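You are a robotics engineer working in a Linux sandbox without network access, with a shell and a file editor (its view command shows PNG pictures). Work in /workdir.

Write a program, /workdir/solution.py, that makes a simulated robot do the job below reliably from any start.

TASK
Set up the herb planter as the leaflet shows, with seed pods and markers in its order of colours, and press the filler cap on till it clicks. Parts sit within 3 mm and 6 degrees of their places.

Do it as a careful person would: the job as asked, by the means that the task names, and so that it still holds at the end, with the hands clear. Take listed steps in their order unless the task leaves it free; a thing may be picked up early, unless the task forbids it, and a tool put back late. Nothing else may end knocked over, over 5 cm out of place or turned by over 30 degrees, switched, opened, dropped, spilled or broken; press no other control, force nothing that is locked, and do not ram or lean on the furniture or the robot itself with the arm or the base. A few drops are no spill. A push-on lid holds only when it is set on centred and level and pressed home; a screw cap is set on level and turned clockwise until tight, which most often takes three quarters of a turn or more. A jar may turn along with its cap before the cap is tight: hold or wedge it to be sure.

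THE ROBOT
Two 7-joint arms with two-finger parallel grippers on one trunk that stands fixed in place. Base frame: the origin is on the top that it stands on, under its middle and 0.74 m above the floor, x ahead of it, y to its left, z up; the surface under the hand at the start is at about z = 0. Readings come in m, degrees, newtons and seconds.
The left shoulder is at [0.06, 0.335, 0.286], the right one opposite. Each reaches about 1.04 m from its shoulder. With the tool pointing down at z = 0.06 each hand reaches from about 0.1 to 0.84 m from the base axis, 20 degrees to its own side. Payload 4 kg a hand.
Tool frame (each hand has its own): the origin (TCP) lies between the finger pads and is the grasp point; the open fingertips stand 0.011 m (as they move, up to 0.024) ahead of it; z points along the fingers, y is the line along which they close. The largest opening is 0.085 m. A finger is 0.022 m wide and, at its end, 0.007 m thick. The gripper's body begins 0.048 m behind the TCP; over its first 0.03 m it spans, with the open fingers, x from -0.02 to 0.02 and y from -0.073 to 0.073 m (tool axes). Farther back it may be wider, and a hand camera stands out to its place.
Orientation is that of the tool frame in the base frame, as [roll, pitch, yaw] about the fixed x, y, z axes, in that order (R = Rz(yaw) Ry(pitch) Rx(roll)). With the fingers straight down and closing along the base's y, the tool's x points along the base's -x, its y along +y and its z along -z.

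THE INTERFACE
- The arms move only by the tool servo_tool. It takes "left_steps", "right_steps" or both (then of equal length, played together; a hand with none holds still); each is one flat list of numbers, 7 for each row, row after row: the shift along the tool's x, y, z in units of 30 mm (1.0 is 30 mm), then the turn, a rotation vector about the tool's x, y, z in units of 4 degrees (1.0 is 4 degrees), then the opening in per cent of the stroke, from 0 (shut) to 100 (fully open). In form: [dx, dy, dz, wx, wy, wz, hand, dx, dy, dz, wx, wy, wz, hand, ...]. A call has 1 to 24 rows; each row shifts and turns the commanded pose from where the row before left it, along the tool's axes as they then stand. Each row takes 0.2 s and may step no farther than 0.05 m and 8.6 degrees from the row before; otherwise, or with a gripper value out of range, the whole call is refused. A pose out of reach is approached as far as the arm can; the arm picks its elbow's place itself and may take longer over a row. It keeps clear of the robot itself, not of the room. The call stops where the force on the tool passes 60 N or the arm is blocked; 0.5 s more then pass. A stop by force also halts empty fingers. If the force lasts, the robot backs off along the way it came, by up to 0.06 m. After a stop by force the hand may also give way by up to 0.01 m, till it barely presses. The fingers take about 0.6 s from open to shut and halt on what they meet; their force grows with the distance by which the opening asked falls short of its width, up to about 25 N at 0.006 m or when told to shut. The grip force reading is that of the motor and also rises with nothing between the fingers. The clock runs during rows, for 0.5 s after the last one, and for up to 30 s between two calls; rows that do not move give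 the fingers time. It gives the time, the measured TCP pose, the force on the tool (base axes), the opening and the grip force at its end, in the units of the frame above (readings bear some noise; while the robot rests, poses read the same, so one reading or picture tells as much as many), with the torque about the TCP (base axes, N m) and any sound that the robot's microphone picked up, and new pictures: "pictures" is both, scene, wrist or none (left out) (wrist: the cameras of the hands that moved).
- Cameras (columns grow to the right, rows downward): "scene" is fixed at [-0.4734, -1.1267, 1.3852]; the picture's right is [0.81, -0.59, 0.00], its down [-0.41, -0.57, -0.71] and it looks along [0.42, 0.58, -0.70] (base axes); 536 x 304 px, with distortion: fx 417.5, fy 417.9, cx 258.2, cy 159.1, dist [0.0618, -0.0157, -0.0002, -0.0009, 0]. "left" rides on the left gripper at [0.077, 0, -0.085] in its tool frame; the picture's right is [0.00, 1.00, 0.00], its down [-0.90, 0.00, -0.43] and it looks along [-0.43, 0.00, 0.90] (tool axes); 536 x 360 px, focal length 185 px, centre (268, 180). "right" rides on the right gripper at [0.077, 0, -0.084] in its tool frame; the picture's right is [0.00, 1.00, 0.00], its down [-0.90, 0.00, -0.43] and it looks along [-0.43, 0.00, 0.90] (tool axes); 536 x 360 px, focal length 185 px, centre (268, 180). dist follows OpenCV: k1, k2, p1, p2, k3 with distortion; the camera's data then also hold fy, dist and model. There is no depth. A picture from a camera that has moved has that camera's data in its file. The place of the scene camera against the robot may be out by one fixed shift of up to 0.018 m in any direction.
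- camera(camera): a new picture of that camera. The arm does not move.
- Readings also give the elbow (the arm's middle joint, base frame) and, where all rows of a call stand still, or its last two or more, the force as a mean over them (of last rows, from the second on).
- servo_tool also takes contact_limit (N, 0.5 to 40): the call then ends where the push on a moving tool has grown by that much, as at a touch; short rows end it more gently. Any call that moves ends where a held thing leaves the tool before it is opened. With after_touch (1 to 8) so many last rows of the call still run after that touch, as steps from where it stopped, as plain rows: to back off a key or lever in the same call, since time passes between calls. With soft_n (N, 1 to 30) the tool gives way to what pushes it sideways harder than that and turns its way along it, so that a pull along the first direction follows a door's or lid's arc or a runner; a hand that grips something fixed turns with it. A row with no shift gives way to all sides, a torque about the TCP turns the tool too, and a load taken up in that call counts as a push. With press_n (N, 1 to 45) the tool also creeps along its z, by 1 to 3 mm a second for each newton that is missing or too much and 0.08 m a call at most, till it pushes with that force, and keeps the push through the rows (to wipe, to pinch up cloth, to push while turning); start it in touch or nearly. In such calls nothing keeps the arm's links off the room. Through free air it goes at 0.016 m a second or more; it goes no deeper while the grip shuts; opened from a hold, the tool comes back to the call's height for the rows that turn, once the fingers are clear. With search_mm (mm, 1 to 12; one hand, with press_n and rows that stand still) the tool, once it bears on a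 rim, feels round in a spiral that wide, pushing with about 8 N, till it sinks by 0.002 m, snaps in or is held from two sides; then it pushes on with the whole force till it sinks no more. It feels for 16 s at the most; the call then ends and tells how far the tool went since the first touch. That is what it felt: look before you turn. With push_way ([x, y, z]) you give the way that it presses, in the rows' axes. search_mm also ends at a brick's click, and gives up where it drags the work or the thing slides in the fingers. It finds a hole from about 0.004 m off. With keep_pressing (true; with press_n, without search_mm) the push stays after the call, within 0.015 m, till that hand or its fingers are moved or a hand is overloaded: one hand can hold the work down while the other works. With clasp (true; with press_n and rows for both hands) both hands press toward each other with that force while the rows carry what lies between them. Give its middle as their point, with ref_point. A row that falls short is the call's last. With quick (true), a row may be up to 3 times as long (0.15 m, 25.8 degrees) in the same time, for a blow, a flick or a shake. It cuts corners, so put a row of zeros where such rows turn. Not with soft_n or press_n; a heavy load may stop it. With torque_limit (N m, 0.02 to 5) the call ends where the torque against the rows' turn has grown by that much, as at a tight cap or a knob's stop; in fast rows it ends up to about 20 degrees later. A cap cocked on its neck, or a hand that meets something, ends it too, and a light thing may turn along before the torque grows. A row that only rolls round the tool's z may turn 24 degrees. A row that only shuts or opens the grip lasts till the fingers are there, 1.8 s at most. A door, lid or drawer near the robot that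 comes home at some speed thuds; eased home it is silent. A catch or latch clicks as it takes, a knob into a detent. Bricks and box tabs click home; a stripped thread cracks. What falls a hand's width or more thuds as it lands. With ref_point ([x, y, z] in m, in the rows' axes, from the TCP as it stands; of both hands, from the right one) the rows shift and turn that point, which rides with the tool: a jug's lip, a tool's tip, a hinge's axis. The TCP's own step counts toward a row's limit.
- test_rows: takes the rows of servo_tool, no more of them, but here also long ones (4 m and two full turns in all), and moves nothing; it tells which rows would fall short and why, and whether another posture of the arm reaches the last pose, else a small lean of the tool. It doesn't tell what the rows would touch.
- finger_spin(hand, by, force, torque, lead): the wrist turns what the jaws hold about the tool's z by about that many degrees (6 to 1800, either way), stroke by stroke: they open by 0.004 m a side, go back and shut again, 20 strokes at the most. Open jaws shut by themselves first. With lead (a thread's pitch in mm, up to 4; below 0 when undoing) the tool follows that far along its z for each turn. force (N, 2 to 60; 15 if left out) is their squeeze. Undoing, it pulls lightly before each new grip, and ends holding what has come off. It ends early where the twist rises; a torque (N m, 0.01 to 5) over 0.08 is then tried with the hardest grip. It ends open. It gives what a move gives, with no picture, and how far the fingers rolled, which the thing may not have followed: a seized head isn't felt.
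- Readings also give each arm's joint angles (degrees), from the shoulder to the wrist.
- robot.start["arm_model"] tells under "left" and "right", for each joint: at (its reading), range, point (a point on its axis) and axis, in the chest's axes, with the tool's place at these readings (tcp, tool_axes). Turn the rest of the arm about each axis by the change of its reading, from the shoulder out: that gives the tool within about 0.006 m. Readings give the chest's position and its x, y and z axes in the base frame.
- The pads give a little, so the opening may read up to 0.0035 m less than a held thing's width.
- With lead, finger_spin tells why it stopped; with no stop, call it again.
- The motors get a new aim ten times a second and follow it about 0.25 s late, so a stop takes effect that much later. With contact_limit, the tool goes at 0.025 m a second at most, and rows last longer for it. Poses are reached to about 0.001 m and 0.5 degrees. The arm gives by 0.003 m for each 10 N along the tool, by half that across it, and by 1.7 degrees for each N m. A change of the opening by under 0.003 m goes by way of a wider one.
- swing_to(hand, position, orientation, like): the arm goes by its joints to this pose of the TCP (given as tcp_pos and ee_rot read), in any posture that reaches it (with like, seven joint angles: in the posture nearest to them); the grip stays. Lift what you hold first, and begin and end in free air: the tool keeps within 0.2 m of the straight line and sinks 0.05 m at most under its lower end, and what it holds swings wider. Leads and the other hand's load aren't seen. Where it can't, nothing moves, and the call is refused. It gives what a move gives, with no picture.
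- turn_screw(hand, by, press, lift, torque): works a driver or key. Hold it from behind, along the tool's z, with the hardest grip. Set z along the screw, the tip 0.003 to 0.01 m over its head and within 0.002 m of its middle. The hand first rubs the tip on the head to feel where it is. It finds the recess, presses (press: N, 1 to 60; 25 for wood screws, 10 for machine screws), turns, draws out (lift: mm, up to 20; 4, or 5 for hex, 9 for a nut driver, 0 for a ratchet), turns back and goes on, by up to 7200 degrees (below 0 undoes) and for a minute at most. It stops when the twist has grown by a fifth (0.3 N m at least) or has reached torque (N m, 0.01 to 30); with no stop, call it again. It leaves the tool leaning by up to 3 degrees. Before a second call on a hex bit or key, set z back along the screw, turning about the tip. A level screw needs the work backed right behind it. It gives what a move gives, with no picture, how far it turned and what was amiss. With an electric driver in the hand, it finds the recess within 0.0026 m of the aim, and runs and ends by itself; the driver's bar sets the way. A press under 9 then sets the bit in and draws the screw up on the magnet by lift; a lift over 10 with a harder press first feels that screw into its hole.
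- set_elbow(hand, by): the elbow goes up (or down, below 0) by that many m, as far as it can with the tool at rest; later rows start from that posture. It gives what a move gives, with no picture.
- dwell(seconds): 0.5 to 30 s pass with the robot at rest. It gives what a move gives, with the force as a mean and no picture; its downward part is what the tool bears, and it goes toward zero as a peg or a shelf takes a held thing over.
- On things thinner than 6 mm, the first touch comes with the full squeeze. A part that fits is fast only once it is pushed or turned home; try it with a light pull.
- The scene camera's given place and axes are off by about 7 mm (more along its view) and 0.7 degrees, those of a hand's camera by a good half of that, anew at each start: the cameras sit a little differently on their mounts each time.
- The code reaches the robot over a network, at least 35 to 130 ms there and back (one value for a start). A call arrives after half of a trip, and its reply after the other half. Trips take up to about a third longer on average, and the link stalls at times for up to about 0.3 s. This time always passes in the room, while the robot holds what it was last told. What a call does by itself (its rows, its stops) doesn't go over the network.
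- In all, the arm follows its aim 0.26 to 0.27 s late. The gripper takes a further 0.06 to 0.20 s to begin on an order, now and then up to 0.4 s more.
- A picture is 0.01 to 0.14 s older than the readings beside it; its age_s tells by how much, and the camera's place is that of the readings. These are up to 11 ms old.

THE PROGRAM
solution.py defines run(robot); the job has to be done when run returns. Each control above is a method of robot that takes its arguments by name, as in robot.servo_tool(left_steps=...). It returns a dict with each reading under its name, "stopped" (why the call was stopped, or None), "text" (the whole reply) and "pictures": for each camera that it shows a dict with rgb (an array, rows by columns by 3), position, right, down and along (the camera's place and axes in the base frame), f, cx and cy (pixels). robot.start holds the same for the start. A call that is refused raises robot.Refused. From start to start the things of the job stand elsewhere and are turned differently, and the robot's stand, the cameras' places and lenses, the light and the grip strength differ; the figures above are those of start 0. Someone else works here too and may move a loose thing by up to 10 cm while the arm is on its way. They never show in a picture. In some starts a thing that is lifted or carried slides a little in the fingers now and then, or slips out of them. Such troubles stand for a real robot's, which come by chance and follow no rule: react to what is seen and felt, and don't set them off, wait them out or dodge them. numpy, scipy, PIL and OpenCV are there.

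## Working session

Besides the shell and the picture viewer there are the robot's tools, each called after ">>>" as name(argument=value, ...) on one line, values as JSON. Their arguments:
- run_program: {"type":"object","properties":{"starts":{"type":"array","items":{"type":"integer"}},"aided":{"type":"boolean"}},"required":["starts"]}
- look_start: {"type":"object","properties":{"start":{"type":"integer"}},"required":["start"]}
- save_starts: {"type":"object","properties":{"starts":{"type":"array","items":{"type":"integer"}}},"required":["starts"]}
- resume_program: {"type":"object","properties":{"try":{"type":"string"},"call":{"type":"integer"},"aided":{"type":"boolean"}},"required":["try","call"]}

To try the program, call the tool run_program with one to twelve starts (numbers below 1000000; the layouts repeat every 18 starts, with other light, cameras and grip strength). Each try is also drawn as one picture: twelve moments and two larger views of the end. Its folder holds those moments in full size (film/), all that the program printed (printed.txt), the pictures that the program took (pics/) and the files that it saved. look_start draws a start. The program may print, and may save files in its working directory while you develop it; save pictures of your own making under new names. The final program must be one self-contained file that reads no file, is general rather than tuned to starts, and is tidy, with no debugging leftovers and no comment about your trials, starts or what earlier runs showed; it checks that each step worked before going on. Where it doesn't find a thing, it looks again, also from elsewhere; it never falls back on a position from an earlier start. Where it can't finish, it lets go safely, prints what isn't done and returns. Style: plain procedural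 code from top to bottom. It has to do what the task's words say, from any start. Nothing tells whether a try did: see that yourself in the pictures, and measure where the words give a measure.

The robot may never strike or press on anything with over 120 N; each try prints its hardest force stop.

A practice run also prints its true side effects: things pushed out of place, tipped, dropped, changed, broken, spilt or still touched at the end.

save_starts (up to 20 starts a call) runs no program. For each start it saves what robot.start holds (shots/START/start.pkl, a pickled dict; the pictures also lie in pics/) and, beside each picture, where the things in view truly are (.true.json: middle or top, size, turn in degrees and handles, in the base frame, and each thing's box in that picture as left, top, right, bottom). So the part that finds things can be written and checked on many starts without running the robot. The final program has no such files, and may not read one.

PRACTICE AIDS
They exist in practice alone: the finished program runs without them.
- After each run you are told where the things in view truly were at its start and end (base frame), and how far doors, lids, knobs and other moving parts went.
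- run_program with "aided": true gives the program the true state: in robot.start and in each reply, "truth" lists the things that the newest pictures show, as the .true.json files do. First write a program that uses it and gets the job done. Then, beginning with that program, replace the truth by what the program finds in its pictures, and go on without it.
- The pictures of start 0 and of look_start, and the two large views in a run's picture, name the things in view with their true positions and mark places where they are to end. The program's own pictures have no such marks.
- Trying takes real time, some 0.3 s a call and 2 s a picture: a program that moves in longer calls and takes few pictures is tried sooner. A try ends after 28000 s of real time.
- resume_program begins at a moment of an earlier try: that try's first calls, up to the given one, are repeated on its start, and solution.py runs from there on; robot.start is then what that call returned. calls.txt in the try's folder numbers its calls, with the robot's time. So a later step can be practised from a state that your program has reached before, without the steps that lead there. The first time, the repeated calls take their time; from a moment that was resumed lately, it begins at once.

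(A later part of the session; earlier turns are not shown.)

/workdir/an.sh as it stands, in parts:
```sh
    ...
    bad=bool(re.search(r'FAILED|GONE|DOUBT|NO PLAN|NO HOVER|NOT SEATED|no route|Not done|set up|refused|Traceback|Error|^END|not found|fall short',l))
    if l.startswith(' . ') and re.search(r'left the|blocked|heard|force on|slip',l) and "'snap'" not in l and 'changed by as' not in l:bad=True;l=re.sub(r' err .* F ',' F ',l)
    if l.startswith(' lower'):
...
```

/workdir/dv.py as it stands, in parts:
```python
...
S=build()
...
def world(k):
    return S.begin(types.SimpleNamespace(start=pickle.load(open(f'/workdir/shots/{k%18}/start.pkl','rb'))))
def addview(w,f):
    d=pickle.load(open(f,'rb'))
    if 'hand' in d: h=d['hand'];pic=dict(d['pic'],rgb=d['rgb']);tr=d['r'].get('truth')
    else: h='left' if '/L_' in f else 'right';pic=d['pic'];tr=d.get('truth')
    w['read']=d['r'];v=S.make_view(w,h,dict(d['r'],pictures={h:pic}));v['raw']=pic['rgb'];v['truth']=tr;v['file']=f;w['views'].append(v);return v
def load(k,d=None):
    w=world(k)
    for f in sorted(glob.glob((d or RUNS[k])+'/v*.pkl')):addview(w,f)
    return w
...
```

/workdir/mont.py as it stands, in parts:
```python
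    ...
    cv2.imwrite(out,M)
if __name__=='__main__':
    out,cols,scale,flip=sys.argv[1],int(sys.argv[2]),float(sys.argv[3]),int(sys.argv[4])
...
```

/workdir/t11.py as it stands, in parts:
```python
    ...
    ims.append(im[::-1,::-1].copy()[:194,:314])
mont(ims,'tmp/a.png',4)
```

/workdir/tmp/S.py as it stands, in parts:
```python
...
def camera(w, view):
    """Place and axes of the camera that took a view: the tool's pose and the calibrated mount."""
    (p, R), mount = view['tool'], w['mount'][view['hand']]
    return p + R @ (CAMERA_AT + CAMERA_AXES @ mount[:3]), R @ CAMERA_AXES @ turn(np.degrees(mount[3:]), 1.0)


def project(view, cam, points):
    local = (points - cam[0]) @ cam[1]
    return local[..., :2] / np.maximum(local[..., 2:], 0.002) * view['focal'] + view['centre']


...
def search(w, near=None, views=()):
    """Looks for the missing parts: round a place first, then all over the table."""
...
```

```bash
cd /workdir && ./an.sh 014_start17 200 | head -70
```

```text
PICK purple pod right lean 40 total 2.1 [0.0427 -0.4147 -0. ] tilt 0 goal -42 t 736.2
  [74] . r 766.8 n 17 p [0.192 -0.502 0.212] F [-0.8, -0.9, -0.1] w 0.0001 stopped in row 17 (right hand): the held thing left the tool; the commanded pose is now the measured one {'heard': 'thud'}
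  [74]PUT FAILED False
PICK purple pod right lean 20 total 2.6 [0.1527 -0.5014 -0. ] tilt 0 goal -42 t 786.2
  [81] . r 806.2 n 16 p [0.334 -0.412 0.213] F [-0.5, -0.4, 0.4] w 0.0002 stopped in row 7 (right hand): the held thing left the tool; the commanded pose is now the measured one {'heard': 'thud'}
  [81]PUT FAILED False
PICK purple pod right lean 70 total 2.2 [0.1427 -0.5198 0.0121] tilt 83 goal None t 823.7
  [89] hold purple pod match 0.87 120 first 0.87 shift [-0.9 0. 2.2] [-0. -3.2 0. ]
PICK purple pod right lean 50 total 1.9 [0.1028 0.1116 0.0121] tilt 83 goal -42 t 902.1
  [91]PICK FAILED
PICK purple pod left lean -70 total 2.8 [0.1014 0.1134 0.0122] tilt 83 goal None t 939.2
PICK red marker left lean 0 total 3.0 [0.352 0.3211 0.008 ] tilt 0 goal 108 t 1097.5
  [106] . l 1113.3 n 8 p [0.353 0.323 0.158] F [0.4, -0.4, -0.4] w 0.0 stopped in row 8 (left hand): the held thing left the tool; the commanded pose is now the measured one
  [106]PUT FAILED False
PICK red marker left lean 0 total 3.0 [0.3518 0.3208 0.008 ] tilt 0 goal 108 t 1135.8
  [113] . l 1161.9 n 8 p [0.353 0.32 0.121] F [0.1, 0.3, -0.4] w 0.0 stopped in row 7 (left hand): the held thing left the tool; the commanded pose is now the measured one
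  [113]PUT FAILED False
PICK yellow marker left lean 30 total 2.4 [0.2118 0.3208 0.008 ] tilt 0 goal 42 t 1274.0
  [129] hold yellow marker match 0.68 43 first 0.68 shift [-1.5 0. 1.6] [0. -3.2 -0. ]
  [129] lower [0. -1.] [0.4 1. 13.9]
  [132]NOT SEATED yellow marker
PICK yellow marker left lean 0 total 3.1 [0.2847 -0.0631 0.0642] tilt 4 goal 42 t 1393.8
  [137] lower [0. -1.] [-1.5 0.6 12.3]
PICK dome right lean 0 total 3.0 [0.4568 -0.5265 0. ] tilt 0 goal -108 t 1499.5
  [144] . r 1532.1 n 16 p [0.47 -0.091 0.17 ] F [0.2, -0.6, -0.4] w 0.0003 stopped in row 14 (right hand): the held thing left the tool; the commanded pose is now the measured one {'heard': 'thud'}
  [144]PUT FAILED False
PICK dome right lean 20 total 2.9 [0.2585 -0.5543 0. ] tilt 0 goal -42 t 1634.2
  [159] . r 1658.6 n 16 p [0.433 -0.299 0.176] F [0.2, -0.1, 0.3] w 0.0 stopped in row 10 (right hand): the held thing left the tool; the commanded pose is now the measured one {'heard': 'thud'}
  [159]PUT FAILED False
PICK dome right lean 10 total 2.9 [0.3755 -0.4515 0.0101] tilt 12 goal -42 t 1671.3
  [167]The planter is set up.
  [167]END t 1717.7 calls 964 pics 167
```

```bash
cd /workdir && python - <<'E'
import glob,re
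for f in sorted(glob.glob('runs/014_start*/printed.txt')):
    on=False;out=''
    for l in open(f):
        l=re.sub(r' +',' ',l.rstrip()).replace('[ ','[')
        if l.startswith('PICK') and 'FAILED' not in l:
            if out:print(out)
            on='marker' in l;out=f[9:16]+' '+' '.join(l.split()[1:2]+l.split()[3:6]) if on else '';seen=0
        elif on:
            if l.startswith(' hold'):out+=' |H'+re.sub(r'.*match (\S+) (\d+).*shift',r' \1 \2',l);seen=1
            elif l.startswith(' AUDIT') and seen==1:out+=' A'+re.sub(r'\w+ marker|tilt|AUDIT','',l);seen=2
            elif l.startswith(' lower'):out+=' L'+l.split('] [')[1].split()[-1].rstrip(']')
            elif l.startswith(' refit') and 'marker' in l and seen:out+=' R'+re.sub(r'.*match','',l)
            elif re.search('FAILED|NOT SEATED',l):out+=' '+l[:12]
    if out:print(out)
E
```

```text
start0/ purple left lean 0 |H 0.52 12 [-0.7 -0. -0.3] [-0. 0.2 -0. ] A   [-0. 0.1 -0.3]  0/0;  [-0. -0.7 -0. ]  0/0 L13.3 L13.5 L0.6 R 0.85 38 [-0.9 -0.7 0.1] tilt 0 R 0.85 38 [-0.9 -0.7 0.1] tilt 0
start0/ red left lean 0 PUT FAILED F
start0/ green left lean 20 |H 0.74 38 [-1. -0.1 0.4] [0. -1.5 -0. ] A   [-0.5 -0.2 0.4]  0/1;  [-1. -0.1 0.4]  1/1 L13.4 L14.1 L R 0.87 46 [-1.1 1.3 -0.1] tilt 2 R 0.87 46 [-1.1 1.3 -0.1] tilt 2
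start0/ yellow left lean 30 |H 0.63 41 [-2.3 -0. 1.9] [0. -3.7 -0. ] A   [-1. 0.3 -0.7]  0/0;  [-2.5 0.3 -1.2]  4/0 L12.9 L L L13.1 L L13.2 L12.9 L L L L12.5 L13.3 L13.1 L12.8 L12.1 L12.4 L-0.6 R 0.76 50 [-0.5 -0.6 -0.8] tilt 1 R 0.76 50 [-0.5 -0.6 -0.8] tilt 1
start0/ red left lean 90 |H 0.79 43 [-0.5 -0.1 -0.3] [0.1 2.1 -0.1] A   [-0. 18.3 -0.2]  90/90;  [-0.1 17.8 -0.7]  92/90 L-0.2
start0/ red right lean 50 |H 0.74 39 [0.8 -0. -0.7] [0. 0.1 -0. ] L-4.8 R 0.69 52 [-2.2 -1.1 -4.3] tilt 1 A   [1.7 1.4 -14.8]  0/180 R 0.77 189 [-2. -1.2 -4.3] tilt 0 NOT SEATED r R 0.76 101 [-1.8 -1.3 -4.2] tilt 1
start0/ red left lean 0 |H 0.61 12 [-0.6 -0. 0.3] [-0. 0.1 -0. ] L-5.3 R 0.86 38 [-1.2 -2.7 -0.3] tilt 1 R 0.86 38 [-1.2 -2.7 -0.3] tilt 1
start1/ green right lean 0 |H 0.65 11 [-0.7 -0.1 0.1] [-0. 0.1 -0. ] A   [-0.3 -0.6 -0.4]  0/0;  [-0.4 -1.3 -0.4]  0/0 L12.6 L L-0.4 R 0.83 40 [-0.6 -1.1 0. ] tilt 1 R 0.83 40 [-0.6 -1.1 0. ] tilt 1
start1/ yellow right lean 0 |H 0.66 11 [0.1 -0.1 0.7] [-0. -0.2 -0.1] A   [-0.2 -0.8 0.3]  0/0;  [-0.3 -0.6 -0.4]  0/0 L-0.5 R 0.79 40 [0.1 0.9 0.2] tilt 1 R 0.79 40 [0.1 0.9 0.2] tilt 1
start1/ purple left lean 0 |H 0.52 9 [-0.4 -0. -0.1] [-0. 0.1 -0. ] A   [0.1 -1.1 -0.2]  0/0;  [0.1 -1.4 -0.1]  0/0 L-0.3 R 0.85 39 [-0.3 0.7 -0.3] tilt 0 R 0.85 39 [-0.3 0.7 -0.3] tilt 0
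start1/ red left lean 10 |H 0.70 15 [-0.3 -0.1 -0.2] [-0. -0.1 -0. ] L-0.1 R 0.82 39 [-0.4 -0.8 0. ] tilt 0 R 0.82 39 [-0.4 -0.8 0. ] tilt 0
start10 red left lean 0 |H 0.66 12 [-0.6 -0.1 -0.3] [-0. 0.1 -0.1] A   [-0.1 0.5 -0.8]  0/0;  [-0.2 -0.1 -0.5]  0/0 L13.8 L-0.2 R 0.80 38 [-0.5 1.6 -0.2] tilt 1 R 0.80 38 [-0.5 1.6 -0.2] tilt 1
start10 purple left lean 0 |H 0.48 13 [-0.7 -0. -0.2] [-0. 0.1 -0. ] A   [0.3 -0.1 -0.6]  0/0;  [0.3 -0.8 -0.4]  0/0 L0.7 R 0.85 38 [-0.5 -0.2 -0.1] tilt 0 R 0.85 38 [-0.5 -0.2 -0.1] tilt 0
start10 green left lean 0 |H 0.63 12 [-0.5 -0. 0.4] [-0. -0. -0.] A   [0.3 -0.3 -0.6]  0/0;  [0.3 -0.9 -1. ]  0/0 L0.2 R 0.82 38 [0.3 0.2 0.1] tilt 0 R 0.82 38 [0.3 0.2 0.1] tilt 0
start10 yellow left lean 0
start10 yellow left lean 0 |H 0.81 36 [-0.5 0. 1.3] [0. -2.3 -0. ] A   [0.4 -0.1 2.7]  0/0;  [0.7 -0.1 1.4]  3/0 L15.1 L15.8 L2.1 R 0.74 41 [-0.1 -0.1 -0.1] tilt 1 R 0.74 41 [-0.1 -0.1 -0.1] tilt 1
start12 green right lean 0 |H 0.65 11 [-0.4 -0. 0. ] [-0. 0.1 -0. ] A   [0.4 0.2 -0. ]  0/0;  [0.3 -0.2 -0. ]  0/0 L-0.1 R 0.77 38 [-0.1 0.5 -0.4] tilt 0 R 0.77 38 [-0.1 0.5 -0.4] tilt 0
start12 purple left lean 0 |H 0.48 12 [-0.6 -0. -0.2] [-0. 0.1 -0. ] A   [-0.4 0.2 -0.2]  0/0;  [-0.4 -0.4 0.1]  0/0 L R 0.81 39 [-0.2 0.3 -0.2] tilt 0 R 0.81 39 [-0.2 0.3 -0.2] tilt 0
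start12 red left lean 10 |H 0.65 15 [0.3 -0. 0.1] [-0. -0.4 -0. ] A   [0.4 -0.9 -0.5]  0/0;  [0.4 -0.4 -0.7]  0/0 L-0.9 R 0.85 41 [-0.8 -0.9 -0.3] tilt 0 R 0.85 41 [-0.8 -0.9 -0.3] tilt 0
start12 yellow right lean 0 |H 0.61 11 [-0.9 -0. -0.5] [-0. 0.2 -0. ] A   [-0.1 -1.5 -2.9]  1/0;  [-0.2 -2.5 -2.4]  1/0 L10.4 L-2.5 R 0.78 38 [-1.4 1.7 -0.5] tilt 1 R 0.78 38 [-1.4 1.7 -0.5] tilt 1
start13 purple left lean 0 |H 0.38 13 [0.1 -0.1 0.3] [-0. -0. -0.] A   [-0.1 -1.1 0.7]  0/1;  [-0.2 -1. 0.4]  0/1 L13.3 L10.9 L0.6 R 0.82 38 [-0.9 0.2 -0.3] tilt 0 R 0.82 38 [-0.9 0.2 -0.3] tilt 0
start13 red left lean 0 |H 0.69 13 [-0.3 -0.1 0.3] [-0. 0. -0.] L-0.1 R 0.75 38 [-1.1 0.3 0.5] tilt 0 R 0.75 38 [-1.1 0.3 0.5] tilt 0
start13 green left lean 20 |H 0.71 40 [-1.5 -0.1 0.3] [0. -1. -0.1] A   [-0.6 -0.6 -1. ]  0/1;  [-1.7 -0.6 -0.8]  1/1 L13.5 L13.7 L-0.2 R 0.87 47 [-0.5 -0.1 -0.2] tilt 1 R 0.87 47 [-0.5 -0.1 -0.2] tilt 1
start13 yellow left lean 30 |H 0.73 40 [-2.8 0.1 1. ] [-0. -3.2 0. ] A   [-1. -0.1 -1.8]  0/1;  [-2.7 -0.2 -1.3]  3/1 L12.8 L12.9 L12.7 L12.7 L12.8 L12.8 L12.8 L12.7 L12.8 L L12.8 L L-1.1 R 0.86 49 [4.2 -0.4 -0.7] tilt 1 R 0.63 112 [3.7 -0.4 -1.1] tilt 2 NOT SEATED y R 0.27 62 [3.2 -0.8 0.3] tilt 4 STEP FAILED 
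start15 purple left lean 0 |H 0.51 11 [-0.4 -0. -0.2] [0. 0.1 -0. ] A   [-0.1 -0.7 -0.7]  0/1;  [-0.1 -1.2 -0.5]  0/1 L R 0.86 38 [-0.7 0.5 -0.4] tilt 0 R 0.86 38 [-0.7 0.5 -0.4] tilt 0
start15 red left lean 0
start15 green right lean 0 |H 0.67 13 [-0.5 0. -0.2] [0. 0.1 0. ] A   [0. -0.5 -0.5]  0/1;  [0. -1. -0.3]  0/1 L-0.3 R 0.83 40 [0.4 0.7 -0.3] tilt 0 R 0.83 40 [0.4 0.7 -0.3] tilt 0
start15 red left lean 0 PUT FAILED T |H 0.69 12 [0.6 0.1 0.8] [0. -0.2 0. ] L0.1 R 0.85 72 [0.1 -1.2 1.2] tilt 1
start15 red right lean -10 |H 0.60 11 [1.2 0. 1.2] [0. -0.3 0. ] A   [0.2 1.6 3.7]  0/1;  [0.1 0.1 2.7]  1/1 L R 0.84 38 [0.1 -0.5 -0.1] tilt 0 R 0.84 38 [0.1 -0.5 -0.1] tilt 0
start15 yellow right lean 20 |H 0.77 43 [-0.1 0.1 0.2] [-0. 0.4 0. ] A   [-0.4 -0. 0.4]  0/3;  [-0.7 -0.1 0.3]  1/3 L13.5 L14.3 L0.5 R 0.80 50 [-1.6 -0.4 -0.2] tilt 1 R 0.80 50 [-1.6 -0.4 -0.2] tilt 1
start16 yellow right lean 0 |H 0.61 12 [0.4 0. 0.6] [0. -0.1 0. ] A   [-0.2 -0.9 0.5]  0/0;  [-0.2 -0.4 -0.1]  0/0 L13.3 L13.5 L0.5 R 0.77 39 [-0.8 -0.4 -0.1] tilt 1 R 0.77 39 [-0.8 -0.4 -0.1] tilt 1
start16 green right lean 0 |H 0.60 12 [-0.5 -0. 0.1] [0. 0.1 0. ] A   [0. -0.1 -0.8]  0/0;  [0. -0.6 -0.8]  0/0 L12.6 L-0.6 R 0.80 39 [-0.1 1.7 -0.6] tilt 0 R 0.80 39 [-0.1 1.7 -0.6] tilt 0
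start16 purple left lean 0 |H 0.48 12 [-0.9 -0. -0.3] [-0. 0.2 -0. ] A   [-0.2 1.2 -0.1]  0/0;  [-0.2 0.2 0.2]  0/0 L-0.5 R 0.83 40 [0.5 -0.5 -0. ] tilt 0 R 0.83 40 [0.5 -0.5 -0. ] tilt 0
start16 red left lean 10 |H 0.58 18 [0.3 0. 0.1] [-0. -0.5 0. ] L-0.2 R 0.80 41 [-0.6 -0.4 -0.3] tilt 0 R 0.80 41 [-0.6 -0.4 -0.3] tilt 0
start17 purple left lean 0 |H 0.49 14 [-0.4 0. 0.2] [0. 0.2 0. ] A   [-0.5 0.1 -0.7]  0/0;  [-0.5 -0.3 -0.9]  0/0 L12.5 L13.2 L-0.3 R 0.81 39 [-0.8 -0.9 -0. ] tilt 0 R 0.81 39 [-0.8 -0.9 -0. ] tilt 0
start17 red left lean 0 PUT FAILED F
start17 red left lean 0 PUT FAILED F
start17 red left lean 0 |H 0.70 14 [-0.1 0. -0.2] [-0. -0. 0.] A   [-0.5 -0.1 -0.5]  0/0;  [-0.5 -0.2 -0.3]  0/0 L0.2 R 0.85 40 [-0.2 -0.2 0.5] tilt 0 R 0.85 40 [-0.2 -0.2 0.5] tilt 0
start17 green right lean -10 |H 0.58 10 [0.3 0. 0.5] [0. -0.2 0. ] A   [-0.1 -0.8 -0.1]  0/0;  [-0.1 -0.3 -0.5]  0/0 L0.1 R 0.83 35 [-1.2 -0.7 0. ] tilt 0 R 0.83 35 [-1.2 -0.7 0. ] tilt 0
start17 yellow left lean 30 |H 0.68 43 [-1.5 0. 1.6] [0. -3.2 -0. ] A   [-1. 0. -0.1]  0/2;  [-1.9 -0. -0.7]  3/2 L13.7 L13.8 L13.4 L13.9 L13.8 L13.7 L13.9 L13.7 L13.6 L13.8 L12.5 L-0.2 R 0.88 53 [3.1 1.6 0.4] tilt 2 R 0.73 116 [2.8 1.5 0.2] tilt 2 NOT SEATED y R 0.77 63 [4.1 1.1 -0.9] tilt 4
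start17 yellow left lean 0 |H 0.68 14 [-0.4 0. -0.2] [0. 0.1 0. ] A   [-0.5 -1. -1. ]  0/1;  [-0.5 -1.4 -0.8]  0/1 L13.7 L13.6 L13.6 L12.3 L13.6 L-0.3 R 0.68 39 [-1. 1.3 0. ] tilt 1 R 0.68 39 [-1. 1.3 0. ] tilt 1
start3/ green right lean 0 |H 0.61 10 [-0.7 0. -0.1] [0. 0.1 0. ] A   [-0.4 0.2 -0.4]  0/1;  [-0.4 -0.5 -0.3]  0/1 L12.7 L-0.4 R 0.80 41 [-0.2 1.6 -0.4] tilt 1 R 0.80 41 [-0.2 1.6 -0.4] tilt 1
start3/ purple left lean 0 |H 0.58 12 [-0.3 0. 0. ] [0. 0.1 0. ] A   [-0. -0.3 -0.3]  0/0;  [-0. -0.6 -0.3]  0/0 L-0.3 R 0.80 38 [-0.3 0.2 -0.3] tilt 0 R 0.80 38 [-0.3 0.2 -0.3] tilt 0
start3/ yellow right lean 0 |H 0.53 13 [-0.7 0.1 0.1] [0. 0. 0.1] A   [0.3 0.8 0.8]  0/0;  [0.4 0.1 0.7]  0/0 L13.4 L14.3 L13.4 L0.4 R 0.83 40 [-1.4 0.7 0.1] tilt 1 R 0.83 40 [-1.4 0.7 0.1] tilt 1
start3/ red left lean 10 |H 0.65 15 [0.3 -0. 0.2] [0. -0.3 0. ] L12.2 L-0.3 R 0.84 40 [-1.3 -0.4 -0.4] tilt 0 R 0.84 40 [-1.3 -0.4 -0.4] tilt 0
start8/ yellow right lean 0 |H 0.60 11 [-0.6 0. -0.2] [0. 0.1 0. ] A   [-0.1 0.7 -0.4]  0/0;  [-0.1 0. -0.2]  0/0 L12.9 L12.8 L12.6 L R 0.72 38 [0. 0.9 -0.5] tilt 0 R 0.72 38 [0. 0.9 -0.5] tilt 0
start8/ green right lean 0 |H 0.59 12 [-0. 0. 0.4] [0. -0. 0.] A   [-0.4 0.1 1. ]  0/0;  [-0.4 0.1 0.6]  0/0 L13.4 L13.7 L13.4 L R 0.82 38 [-0.2 0.6 -0.2] tilt 0 R 0.82 38 [-0.2 0.6 -0.2] tilt 0
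start8/ purple left lean 0 |H 0.60 12 [-0.6 -0. 0.1] [0. 0.2 -0. ] A   [-0. 0.2 -0.2]  0/0;  [-0. -0.5 -0.3]  0/0 L13.4 L14.2 L13.1 L0.4 R 0.83 38 [-1.8 0.1 -0.3] tilt 0 R 0.83 38 [-1.8 0.1 -0.3] tilt 0
start8/ red left lean 10 |H 0.65 17 [0.3 -0. 0.2] [0. -0.4 -0. ] L0.6 R 0.83 39 [-0.3 0.2 -0.3] tilt 0 R 0.83 39 [-0.3 0.2 -0.3] tilt 0
start9/ green right lean 0 |H 0.71 13 [-0.2 -0.1 0. ] [-0. 0. -0.] A   [0.2 -0.4 0. ]  0/0;  [0.2 -0.6 -0. ]  0/0 L0.1 R 0.83 40 [-0.8 0.1 0.1] tilt 0 R 0.83 40 [-0.8 0.1 0.1] tilt 0
start9/ yellow right lean 0 |H 0.70 14 [0.2 -0.1 0.1] [-0. -0.1 -0. ] A   [-0.2 -1.2 -1.3]  0/0;  [-0.3 -1. -1.4]  0/0 L12.8 L-0.7 R 0.76 41 [-0.3 2.2 0. ] tilt 0 R 0.76 41 [-0.3 2.2 0. ] tilt 0
start9/ red left lean 0 |H 0.68 12 [-0.5 0. 0.1] [0. 0.1 0. ] L13.7 L12.9 L-0.2 R 0.86 38 [-1.3 -0.2 0.3] tilt 0 R 0.86 38 [-1.3 -0.2 0.3] tilt 0
start9/ purple left lean 0 |H 0.62 12 [-0.1 -0. 0.3] [-0. 0. -0.] A   [-0.1 -0.4 -0.5]  0/0;  [-0.1 -0.5 -0.8]  0/0 L13.6 L12.2 L-0.4 R 0.84 38 [0.6 -0.5 0. ] tilt 0 R 0.84 38 [0.6 -0.5 0. ] tilt 0
```

```bash
cd /workdir && cat > t15.py <<'E'
import glob,re,sys,numpy as np,collections
import matplotlib
E
python - <<'E'
import glob,re,numpy as np,collections
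L=collections.defaultdict(list);A=collections.defaultdict(list)
num=lambda s:np.array([float(x) for x in s.split()])
for f in sorted(glob.glob('/workdir/runs/014_start*/printed.txt')):
    for l in open(f):
        if l.startswith('PICK') and 'FAILED' not in l:
            kind=re.search(r'(deck|cap|gauge|cup|pod|marker|dome)',l)[1];lean=int(re.search(r'lean (\S+)',l)[1]);goal='goal None' not in l;seen=0
        elif l.startswith('  hold'):seen=1;H=l
        elif l.startswith('  AUDIT') and 'seen' in dir() and seen==1:
            m=re.findall(r'\[(.*?)\] tilt (\d+)/(\d+)',l);seen=2
            if len(m)==2 and goal:A[kind].append((f[19:26],lean,num(m[0][0]),num(m[1][0]),int(m[0][1]),int(m[1][1]),int(m[0][2]),float(re.search(r'match (\S+)',H)[1])))
        elif l.startswith('  lower') and goal:
            seen=2;L[kind].append((lean,num(re.findall(r'\[(.*?)\]',l)[1])))
for k,v in L.items():
    v=np.array([x[1] for x in v if abs(x[0])<=10 or k!='marker']);ok=v[:,2]<3.4
    print(k,'ok',ok.sum(),v[ok].mean(0).round(2),v[ok].std(0).round(2),'fail',(~ok).sum(),v[~ok].mean(0).round(2) if (~ok).any() else '')
    if k=='marker':
        print(' ok',sorted(map(tuple,v[ok,:2].tolist())));print(' fail',sorted(map(tuple,v[~ok,:2].tolist())))
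for k,v in A.items():
    v=[x for x in v if np.linalg.norm(x[2])<14]
    n=np.array([np.linalg.norm(x[2][:2]) for x in v]);m=np.array([np.linalg.norm(x[3][:2]) for x in v])
    print(k,len(v),'nominal xy err',np.percentile(n,[50,90,100]).round(1),'measured',np.percentile(m,[50,90,100]).round(1))
    for x in v:
        if np.linalg.norm(x[2])>2.3 or np.linalg.norm(x[3])>2.3 or abs(x[4]-x[6])>2 or abs(x[5]-x[6])>2:print('    ',*x)
E
```

```text
deck ok 11 [ 0.14 -0.05  0.41] [0.48 0.42 0.26] fail 0 
cap ok 12 [-0.03 -0.25  1.76] [0.47 0.43 0.96] fail 21 [-0.06  0.27  6.1 ]
gauge ok 11 [ 0.02 -0.37  0.66] [0.67 0.7  0.44] fail 0 
cup ok 44 [-0.04  0.07 -0.96] [0.82 0.71 0.63] fail 0 
pod ok 43 [ 0.05 -0.12  0.22] [0.87 0.6  0.46] fail 0 
marker ok 40 [-0.43 -0.25 -0.13] [0.39 0.88 1.15] fail 39 [ 0.18  0.29 13.19]
 ok [(-1.2, 0.3), (-1.2, 0.7), (-1.1, -1.9), (-1.1, -1.7), (-0.9, -0.8), (-0.9, 0.0), (-0.9, -0.0), (-0.8, 0.5), (-0.7, -0.6), (-0.7, -0.1), (-0.7, 0.2), (-0.6, -2.1), (-0.6, -1.4), (-0.6, -0.7), (-0.6, -0.3), (-0.6, 1.5), (-0.6, 1.5), (-0.5, -0.7), (-0.5, -0.1), (-0.4, -0.9), (-0.4, -0.0), (-0.4, 0.3), (-0.3, -1.3), (-0.3, -1.2), (-0.3, -0.7), (-0.2, 0.1), (-0.2, 0.1), (-0.2, 0.8), (-0.1, -0.8), (-0.1, -0.5), (-0.1, -0.3), (-0.1, 0.6), (-0.0, -1.2), (-0.0, -0.3), (-0.0, 0.1), (-0.0, 1.2), (0.0, 1.5), (0.2, -1.0), (0.2, 0.1), (0.3, -0.7)]
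 fail [(-1.5, 0.6), (-0.5, -0.2), (-0.4, -0.2), (-0.4, 1.1), (-0.4, 1.6), (-0.4, 2.0), (-0.3, 0.5), (-0.2, -1.4), (-0.2, -1.1), (-0.2, 0.6), (-0.1, -0.4), (-0.1, 1.6), (0.0, -1.5), (-0.0, -0.6), (0.0, -0.2), (-0.0, -0.0), (0.0, 0.9), (0.1, -0.3), (0.1, 0.1), (0.1, 0.5), (0.1, 2.4), (0.2, -0.4), (0.2, 0.1), (0.2, 0.2), (0.2, 1.4), (0.2, 1.9), (0.4, -0.5), (0.4, 0.0), (0.4, 0.1), (0.4, 0.9), (0.5, -0.6), (0.5, 0.1), (0.8, -0.0), (0.8, 0.8), (0.8, 1.7), (1.0, 0.1), (1.3, -0.2), (1.4, -0.1), (1.7, -0.1)]
dome ok 43 [ 0.   -0.07  0.22] [0.68 0.63 0.61] fail 5 [ 0.26  0.24 10.38]
deck 11 nominal xy err [0.3 0.6 0.8] measured [0.5 0.8 1.2]
cup 44 nominal xy err [0.6 0.9 1.3] measured [0.9 1.9 2.4]
     tart0/p -10 [-0.2  0.2  0.3] [-2.2  0.3 -2.6] 0 3 1 0.75
     tart10/ 0 [-0.4  0.9 -0.2] [-1.   0.6 -2.6] 0 1 1 0.68
     tart12/ 10 [ 0.2 -0.5 -0.5] [-1.8 -0.2 -2.2] 0 0 1 0.85
     tart12/ 10 [-0.6 -1.   0.2] [-1.4 -1.5 -2. ] 0 1 1 0.85
     tart13/ 10 [ 0.5 -0.5  0.2] [-1.  -2.  -2.8] 0 1 0 0.89
     tart16/ 0 [-0.6 -1.1 -0.8] [-0.5 -1.1 -2.1] 0 0 1 0.78
     tart16/ 10 [-0.9 -0.3 -2.1] [-2.  -1.3 -3.2] 0 0 1 0.82
     tart16/ 20 [-0.2 -0.4  0.1] [-1.1  1.3 -1.9] 0 1 1 0.81
     tart17/ 10 [-0.6 -0.1 -1.4] [-1.4 -1.  -2.4] 0 0 1 0.81
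     tart3/p 10 [-0.  -0.2  0.8] [-1.  -0.9 -2. ] 0 1 1 0.83
     tart8/p 0 [-0.4  0.6 -0.1] [-1.  -0.3 -2.8] 0 1 0 0.73
     tart8/p 10 [ 0.2 -0.7 -1.9] [-0.8 -1.7 -2.5] 0 0 1 0.87
     tart8/p 10 [ 0.9  0.7 -0.1] [-1.  -1.5 -2.6] 0 1 1 0.84
pod 43 nominal xy err [0.6 1.  1.6] measured [0.6 1.2 2.2]
     tart10/ -20 [-0.2 -1.6  1.8] [ 0.3 -0.7 -0.2] 0 0 2 0.68
     tart13/ 40 [ 0.4  0.4 -0.3] [ 2.   0.5 -1.2] 0 1 0 0.85
     tart16/ 40 [-0.8  1.1  0.7] [-0.7  2.1 -0.7] 0 2 1 0.81
marker 38 nominal xy err [0.6 1.1 1.6] measured [0.7 1.8 2.7]
     tart0/p 30 [-1.   0.3 -0.7] [-2.5  0.3 -1.2] 0 4 0 0.63
     tart10/ 0 [ 0.4 -0.1  2.7] [ 0.7 -0.1  1.4] 0 3 0 0.81
     tart12/ 0 [-0.1 -1.5 -2.9] [-0.2 -2.5 -2.4] 1 1 0 0.61
     tart13/ 30 [-1.  -0.1 -1.8] [-2.7 -0.2 -1.3] 0 3 1 0.73
     tart15/ -10 [0.2 1.6 3.7] [0.1 0.1 2.7] 0 1 1 0.6
     tart15/ 20 [-0.4 -0.   0.4] [-0.7 -0.1  0.3] 0 1 3 0.77
dome 43 nominal xy err [0.5 0.9 1.1] measured [0.5 0.8 1.2]
     tart10/ 0 [ 0.2 -0.1  3.9] [-0.1 -0.5  0.3] 0 1 0 0.53
gauge 1 nominal xy err [0.5 0.5 0.5] measured [0.4 0.4 0.4]
```

```bash
cd /workdir && awk '/^PICK cap/{f=1} /^PICK gauge/{f=0} f' runs/014_start12/printed.txt | sed 's/  */ /g' | grep -v '^ \. ' | cut -c1-170 | head -50; echo ------; awk '/^PICK cap/{f=1} /^PICK gauge/{f=0} f' runs/014_start9/printed.txt | sed 's/  */ /g' | grep -v '^ \. .*\] w [0-9.]* *$\|elbow\|spot' | sed 's/ err .* F / F /' | cut -c1-200 | head -90
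```

```text
PICK cap right lean 10 total 2.7 [0.1704 0.0885 0. ] tilt 0 goal -108 t 251.5
 test every row is in reach
 pic 35
 refit green marker 1 match 0.00 0 [0. 0. 0.] tilt 0
 pic 36
 refit green marker 1 match 0.00 0 [0. 0. 0.] tilt 0
 refit yellow marker 1 match 0.56 24 [-0.3 -0.4 0. ] tilt 6
PUT cap score 1.0 [ 0.4049 -0.2475 0.0587]
 test every row is in reach
 pic 37
 hold cap match 0.69 58 first 0.69 shift [-1. 0.2 0.2] [ 0. -1.9 -0. ]
 lower [0. 0.] [-0.3 0.1 4. ]
 lower [-1.2 0. ] [1. 0.3 4. ]
 lower [1.2 0. ] [-0.5 0.6 3.9]
 lower [ 0. -1.] [0.3 1.5 4.1]
 lower [0. 1.] [ 0.3 -0.7 4.1]
 lower [-1.2 -1. ] [0.5 1.4 4.1]
 lower [-1.2 1. ] [ 1.2 -0.4 4.3]
 lower [ 1.2 -1. ] [-1.2 1.1 4.1]
 lower [1.2 1. ] [-0.6 -0.9 3.9]
 lower [-2.4 0. ] [1.1 0.5 4.2]
 lower [2.4 0. ] [-1.5 -0.2 4. ]
 lower [-2.4 -1. ] [1.9 1. 7.1]
 lower [-2.4 1. ] [ 2.7 -0.5 8. ]
 lower [ 2.4 -1. ] [-3.1 2.2 8.7]
 lower [2.4 1. ] [-1.5 -1.6 8.4]
 lower [-3.6 0. ] [3.8 1.5 8.3]
 lower [3.6 0. ] [-4. -0.5 8.7]
 lower [-3.6 -1. ] [3. 2.7 8.2]
 lower [-3.6 1. ] [ 3.1 -0. 8.3]
 lower [ 3.6 -1. ] [-4. 0.5 9. ]
 lower [3.6 1. ] [-3.4 -3. 8.6]
PUT cap score 1.1 [ 0.4049 -0.2475 0.0587]
 test every row is in reach
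 pic 38
 hold cap match 0.78 57 first 0.78 shift [ 0.5 -0. 3.4] [ 0. 0.3 -0. ]
 lower [0. 0.] [-0.5 0.1 0.5]
 pic 39
 refit cap 1 match 0.87 43 [-0.2 0.6 -1. ] tilt 0
 refit cap 1 match 0.87 43 [-0.2 0.6 -1. ] tilt 0
 deck [ 0. 0. -0.] [ 0.2 -0.3 60.3] 0.87
------
PICK cap right lean 135 total 1.7 [0.1937 0.2766 0.0285] tilt 180 goal None t 262.9
 test every row is in reach
 pic 37
 refit green marker 1 match 0.00 0 [0. 0. 0.] tilt 0
 refit yellow marker 1 match 0.53 10 [0.2 0.9 0. ] tilt 0
 refit cap 1 match 0.49 68 [ 0.4 0.2 -0.1] tilt 180
 pic 38
 refit green marker 1 match 0.00 0 [0. 0. 0.] tilt 0
 refit cap 1 match 0.38 60 [-1.5 1. -0.6] tilt 180
DOUBT cap [0.194 0.2767 0.0285]
 pic 39
 pic 40
 pic 41
survey 4 views 3 need 0.0
 refit cap 3 match 0.59 197 [ 0. 0.5 -1.3] tilt 179
PICK cap right lean -135 total 1.6 [0.1944 0.2771 0.0285] tilt 180 goal None t 322.8
 test every row is in reach
 pic 42
 refit green marker 1 match 0.00 0 [0. 0. 0.] tilt 0
 pic 43
 refit green marker 1 match 0.00 0 [0. 0. 0.] tilt 0
 refit yellow marker 1 match 0.00 0 [0. 0. 0.] tilt 0
 . r 374.0 n 5 p [0.206 0.269 0.036] F [0.2, 0.3, 0.9] w 0.0521 {'contact_limit': 4} 
PUT cap score 0.6 [0.154 0.104 0.0135]
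 test every row is in reach
 pic 44
 hold cap match 0.56 63 first 0.56 shift [-0.8 0.1 0.7] [ 0. -1.4 0. ]
 . r 399.5 n 20 p [0.145 0.105 0.029] F [-0.1, -1.0, 1.3] w 0.0296 {'contact_limit': 4} stopped in row 19 (right hand): the force on the tool changed by as much as was asked; the commanded pose now 
 lower [0. 0.] [-0.6 -0.7 2.6]
PICK cap left lean -50 total 1.3 [0.154 0.104 0.0135] tilt 90 goal -108 t 402.7
 test every row is in reach
 pic 45
 refit cap 1 match 0.21 58 [-3.8 -1.3 0.3] tilt 90
DOUBT cap [0.154 0.104 0.0135]
 pic 46
 pic 47
 pic 48
survey 4 views 3 need 0.0
 refit cap 3 match 0.21 121 [-1.6 -0.8 -1.3] tilt 89
GONE cap [0.154 0.104 0.0135]
 pic 49
 pic 50
 pic 51
survey 43 views 6 need 0.039
 AUDIT deck [-0.4 0.3 0. ] tilt 0/0; green pod [0.2 0.5 0. ] tilt 0/0; green marker [-0.1 -0.1 -0.9] tilt 0/0; purple pod [-0.3 -0.2 0. ] tilt 0/0; purple marker [-0.2 -0.2 -0.9] tilt 0/0; yellow pod 
PICK cap right lean 10 total 2.4 [ 0.1524 0.0987 -0.0038] tilt 4 goal -108 t 459.9
 test every row is in reach
 pic 52
 pic 53
 refit yellow marker 1 match 0.00 0 [0. 0. 0.] tilt 0
 . r 484.4 n 4 p [0.157 0.101 0.029] F [-0.3, 0.5, 0.0] w 0.0533 {'contact_limit': 4} 
PUT cap score 1.1 [ 0.4048 -0.1977 0.0589]
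 test every row is in reach
 pic 54
 hold cap match 0.55 65 first 0.55 shift [-0.9 -0.1 -0.5] [ 0. -2.4 -0. ]
 . r 502.8 n 7 p [ 0.405 -0.199 0.096] F [0.7, -0.5, 0.2] w 0.0278 {'contact_limit': 4} stopped in row 5 (right hand): the force on the tool changed by as much as was asked; the commanded pose now l 
 lower [0. 0.] [-0. -0.8 3.3]
 . r 504.6 n 6 p [ 0.406 -0.199 0.095] F [0.0, -1.6, 13.4] w 0.0278 {'press_n': 14, 'push_way': [0.13571557243430438, -0.001729180309427307, 0.9907463314765725]} 
 . r 506.4 n 6 p [ 0.406 -0.199 0.095] F [0.3, -2.9, 15.9] w 0.0278 {'press_n': 17, 'push_way': [0.13571557243430438, -1.1796119636642288e-16, 0.9907478404714436]} 
 . r 508.2 n 6 p [ 0.406 -0.199 0.095] F [-0.9, -2.8, 20.8] w 0.0278 {'press_n': 20, 'push_way': [0.13398618541829205, -1.1796119636642288e-16, 0.9909831997148365]} 
 . r 517.8 n 5 p [ 0.397 -0.194 0.111] F [-0.8, -0.8, 0.0] w 0.0 {'contact_limit': 3} stopped in row 3 (right hand): the force on the tool changed by as much as was asked; the commanded pose now l 
 . r 519.6 n 6 p [ 0.398 -0.194 0.11 ] F [-3.5, 0.4, 16.6] w 0.0 {'press_n': 16, 'push_way': [0.13571557243430438, 0.0017291803094273209, 0.9907463314765728]} 
 . r 521.4 n 6 p [ 0.399 -0.194 0.11 ] F [-3.3, -0.4, 24.0] w 0.0 {'press_n': 24, 'push_way': [0.13225639025712244, 0.005189968717898327, 0.9912019529141692]} 
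 . r 523.2 n 6 p [ 0.4 -0.194 0.11 ] F [-6.6, -1.8, 32.1] w 0.0 {'press_n': 34, 'push_way': [0.1305261922200516, 0.006921534648327107, 0.9914207005618988]} 
 pic 55
 refit cap 1 match 0.87 57 [ 4.1 -0.5 -0. ] tilt 1
 pic 56
 pic 57
survey 4 views 3 need 0.0
 refit cap 3 match 0.45 210 [ 3.5 -0.9 -0.1] tilt 0
NOT SEATED cap
 pic 58
 pic 59
survey 4 views 2 need 0.0016
 refit cap 2 match 0.32 146 [ 2.6 -1.6 -0.6] tilt 4
GONE cap [ 0.4048 -0.1977 0.0589]
 pic 60
 pic 61
 pic 62
 pic 63
 pic 64
survey 49 views 7 need 0.0644
 AUDIT deck [-0.4 0.3 0. ] tilt 0/0; green pod [0.2 0.5 0. ] tilt 0/0; green marker [-0.1 -0.1 -0.9] tilt 0/0; purple pod [-0.3 -0.2 0. ] tilt 0/0; purple marker [-0.2 -0.2 -0.9] tilt 0/0; yellow pod 
PICK cap left lean 0 total 2.4 [ 0.4101 -0.2005 0.062 ] tilt 4 goal -108 t 559.2
 test every row is in reach
 pic 65
 refit dome 1 match 0.53 172 [-0.8 0.4 -0.4] tilt 0
 pic 66
 refit dome 1 match 0.52 214 [-0.4 0.2 -0.6] tilt 0
 . l 580.1 n 4 p [ 0.41 -0.198 0.093] F [-0.4, 0.9, -0.6] w 0.0531 {'contact_limit': 4} 
```

```bash
cd /workdir && ./an.sh 014_start0 170 | head -60; grep -n 'pic \|PICK\|PUT' runs/014_start0/printed.txt | awk '/PICK red marker/{f=1} f' | head -60 | tr '\n' ' ' | sed 's/  */ /g' | cut -c1-1800
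```

```text
PICK deck right lean 0 total 3.1 [0.3017 0.2261 0.0084] tilt 0 goal -108 t 214.9
  [26]NO HOVER
PICK deck right lean 0 total 2.7 [0.3017 0.2261 0.0084] tilt 0 goal -108 t 250.2
  [26]NO HOVER
PICK cup left lean -10 total 2.9 [0.3274 -0.2699 0.008 ] tilt 0 goal 108 t 488.7
  [48] hold cup match 0.75 69 first 0.75 shift [-4. -0.1 2.1] [-0.1 -3.2 -0. ]
PICK cup right lean 40 total 2.4 [0.0463 -0.2135 -0. ] tilt 0 goal 42 t 580.5
  [53]NO HOVER
PICK cup left lean 20 total 2.3 [0.0463 -0.2135 -0. ] tilt 0 goal 42 t 588.3
  [55] . l 624.8 n 11 p [0.046 -0.209 0.207] F [0.4, 0.8, -0.6] w 0.0002 stopped in row 11 (left hand): the held thing left the tool; the commanded pose is now the measur
  [55]PUT FAILED False
PICK red marker left lean 0 total 3.0 [0.3389 0.3216 0.008 ] tilt 0 goal 108 t 959.3
  [88] . l 978.8 n 7 p [0.39 0.141 0.182] F [0.5, 0.9, 0.2] w 0.0 stopped in row 7 (left hand): the held thing left the tool; the commanded pose is now the measured one {
  [88]PUT FAILED False
PICK yellow marker left lean 30 total 2.3 [0.1988 0.3246 0.008 ] tilt 0 goal 42 t 1052.0
  [101] hold yellow marker match 0.63 41 first 0.63 shift [-2.3 -0. 1.9] [0. -3.7 -0. ]
  [101] lower [0. -1.] [-0.3 1.1 13.1]
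PICK red marker left lean 90 total 1.3 [0.4208 0.2956 0.0104] tilt 90 goal None t 1172.8
PICK red marker right lean 50 total 1.0 [0.5124 0.3428 0.002 ] tilt 90 goal 108 t 1237.0
  [112]NOT SEATED red marker
PICK dome right lean 20 total 2.9 [0.2412 -0.445 0.008 ] tilt 0 goal 42 t 1493.0
  [134]The planter is set up.
  [134]END t 1533.4 calls 919 pics 134
892:PICK red marker left lean 0 total 3.0 [0.3389 0.3216 0.008 ] tilt 0 goal 108 t 959.3 897: pic 87 903: pic 88 911:PUT red marker score 1.7 [ 0.2774 -0.1308 0.0651] 913:PUT red marker score 1.2 [ 0.2774 -0.1308 0.0651] 914:PUT FAILED False 918: pic 89 921: pic 90 925: pic 91 928: pic 92 933: pic 93 937: pic 94 942:PICK green marker left lean 20 total 2.7 [0.2685 0.3231 0.008 ] tilt 0 goal -108 t 1002.8 948: pic 95 954: pic 96 965:PUT green marker score 1.6 [0.2775 0.0852 0.0651] 969: pic 97 997: pic 98 1002:PICK yellow marker left lean 30 total 2.3 [0.1988 0.3246 0.008 ] tilt 0 goal 42 t 1052.0 1006: pic 99 1011: pic 100 1020:PUT yellow marker score 1.4 [ 0.2776 -0.0647 0.0652] 1025: pic 101 1156: pic 102 1161:PICK red marker left lean 90 total 1.3 [0.4208 0.2956 0.0104] tilt 90 goal None t 1172.8 1166: pic 103 1171: pic 104 1177:PUT red marker score 1.1 [0.5124 0.3428 0.002 ] 1183: pic 105 1194:PICK red marker right lean 50 total 1.0 [0.5124 0.3428 0.002 ] tilt 90 goal 108 t 1237.0 1202: pic 106 1207: pic 107 1214:PUT red marker score 0.9 [ 0.2777 -0.1306 0.0651] 1219: pic 108 1234: pic 109 1238: pic 110 1241: pic 111 1244: pic 112 1251: pic 113 1254: pic 114 1257:PICK red marker left lean 0 total 3.1 [ 0.2755 -0.132 0.0609] tilt 1 goal 108 t 1323.3 1264: pic 115 1268: pic 116 1275:PUT red marker score 1.7 [ 0.2777 -0.1306 0.0651] 1279: pic 117 1289: pic 118 1293:PICK dome right lean 0 total 3.2 [ 0.5445 -0.317 0. ] tilt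 0 goal -108 t 1358.7 1301: pic 119 1307: pic 120 1320:PUT dome score 1.6 [0.322 0.0852 0.0681] 1329: pic 121 1342: pic 122 1347:PICK dome right lean 0 total 3.1 [ 0.5036 -0.511 0. ] tilt 0 goal -42 t 1416.0 1353: pic 123 1358: pic 124 1370:PUT dome score 1.5 [0.3217 0.0192 0.068 ] 1374: pic 125 1389: pic 126 1394:PICK dome right lean 10 total 3.1 [ 0
```

```bash
cd /workdir && cat mont.py; cat > t16.py <<'E'
from dv import *
import sys
def crop(d,n,at,r=45,scale=6):
    x=pickle.load(open(f'runs/{d}/v{n:03d}.pkl','rb'));w=world(int(d.split('start')[1]));w['mount']=x['state']['mount'];v=addview(w,f'runs/{d}/v{n:03d}.pkl')
    c=np.int32(S.project(v,S.camera(w,v),np.array(at)));im=cv2.copyMakeBorder(v['raw'][...,::-1],r,r,r,r,0);c=np.clip(c,0,[535,359])
    im=cv2.resize(im[c[1]:c[1]+2*r,c[0]:c[0]+2*r][::-1,::-1],None,fx=scale/2,fy=scale/2,interpolation=cv2.INTER_CUBIC);cv2.putText(im,str(n),(3,14),0,0.5,(0,0,255),1);return im
def sheet(ims,cols,path):
    ims+=[np.zeros_like(ims[0])]*(-len(ims)%cols);cv2.imwrite(path,np.vstack([np.hstack(ims[i:i+cols]) for i in range(0,len(ims),cols)]))
if __name__=='__main__':
    d='014_start0'
    sheet([crop(d,n,[.42,.285,.01]) for n in(92,93,103,104)]+[crop(d,n,[.5124,.33,.0]) for n in(106,107)]+[crop(d,n,[.277,-.131,.09]) for n in(109,110,111,115,116,118)],4,'tmp/a.png')
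E
OMP_NUM_THREADS=1 python t16.py
```

```text
import sys,cv2,numpy as np
def mont(files,out,cols=2,scale=1,flip=False):
    ims=[]
    for f in files:
        im=cv2.imread(f) if isinstance(f,str) else f
        if flip: im=im[::-1,::-1]
        im=cv2.resize(im,None,fx=scale,fy=scale,interpolation=cv2.INTER_CUBIC if scale>=1 else cv2.INTER_AREA)
        ims.append(im)
    h=max(i.shape[0] for i in ims);w=max(i.shape[1] for i in ims)
    rows=(len(ims)+cols-1)//cols
    M=np.zeros((rows*h,cols*w,3),np.uint8)
    for k,i in enumerate(ims):
        M[(k//cols)*h:(k//cols)*h+i.shape[0],(k%cols)*w:(k%cols)*w+i.shape[1]]=i
    cv2.imwrite(out,M)
if __name__=='__main__':
    out,cols,scale,flip=sys.argv[1],int(sys.argv[2]),float(sys.argv[3]),int(sys.argv[4])
    mont(sys.argv[5:],out,cols,scale,flip)
```

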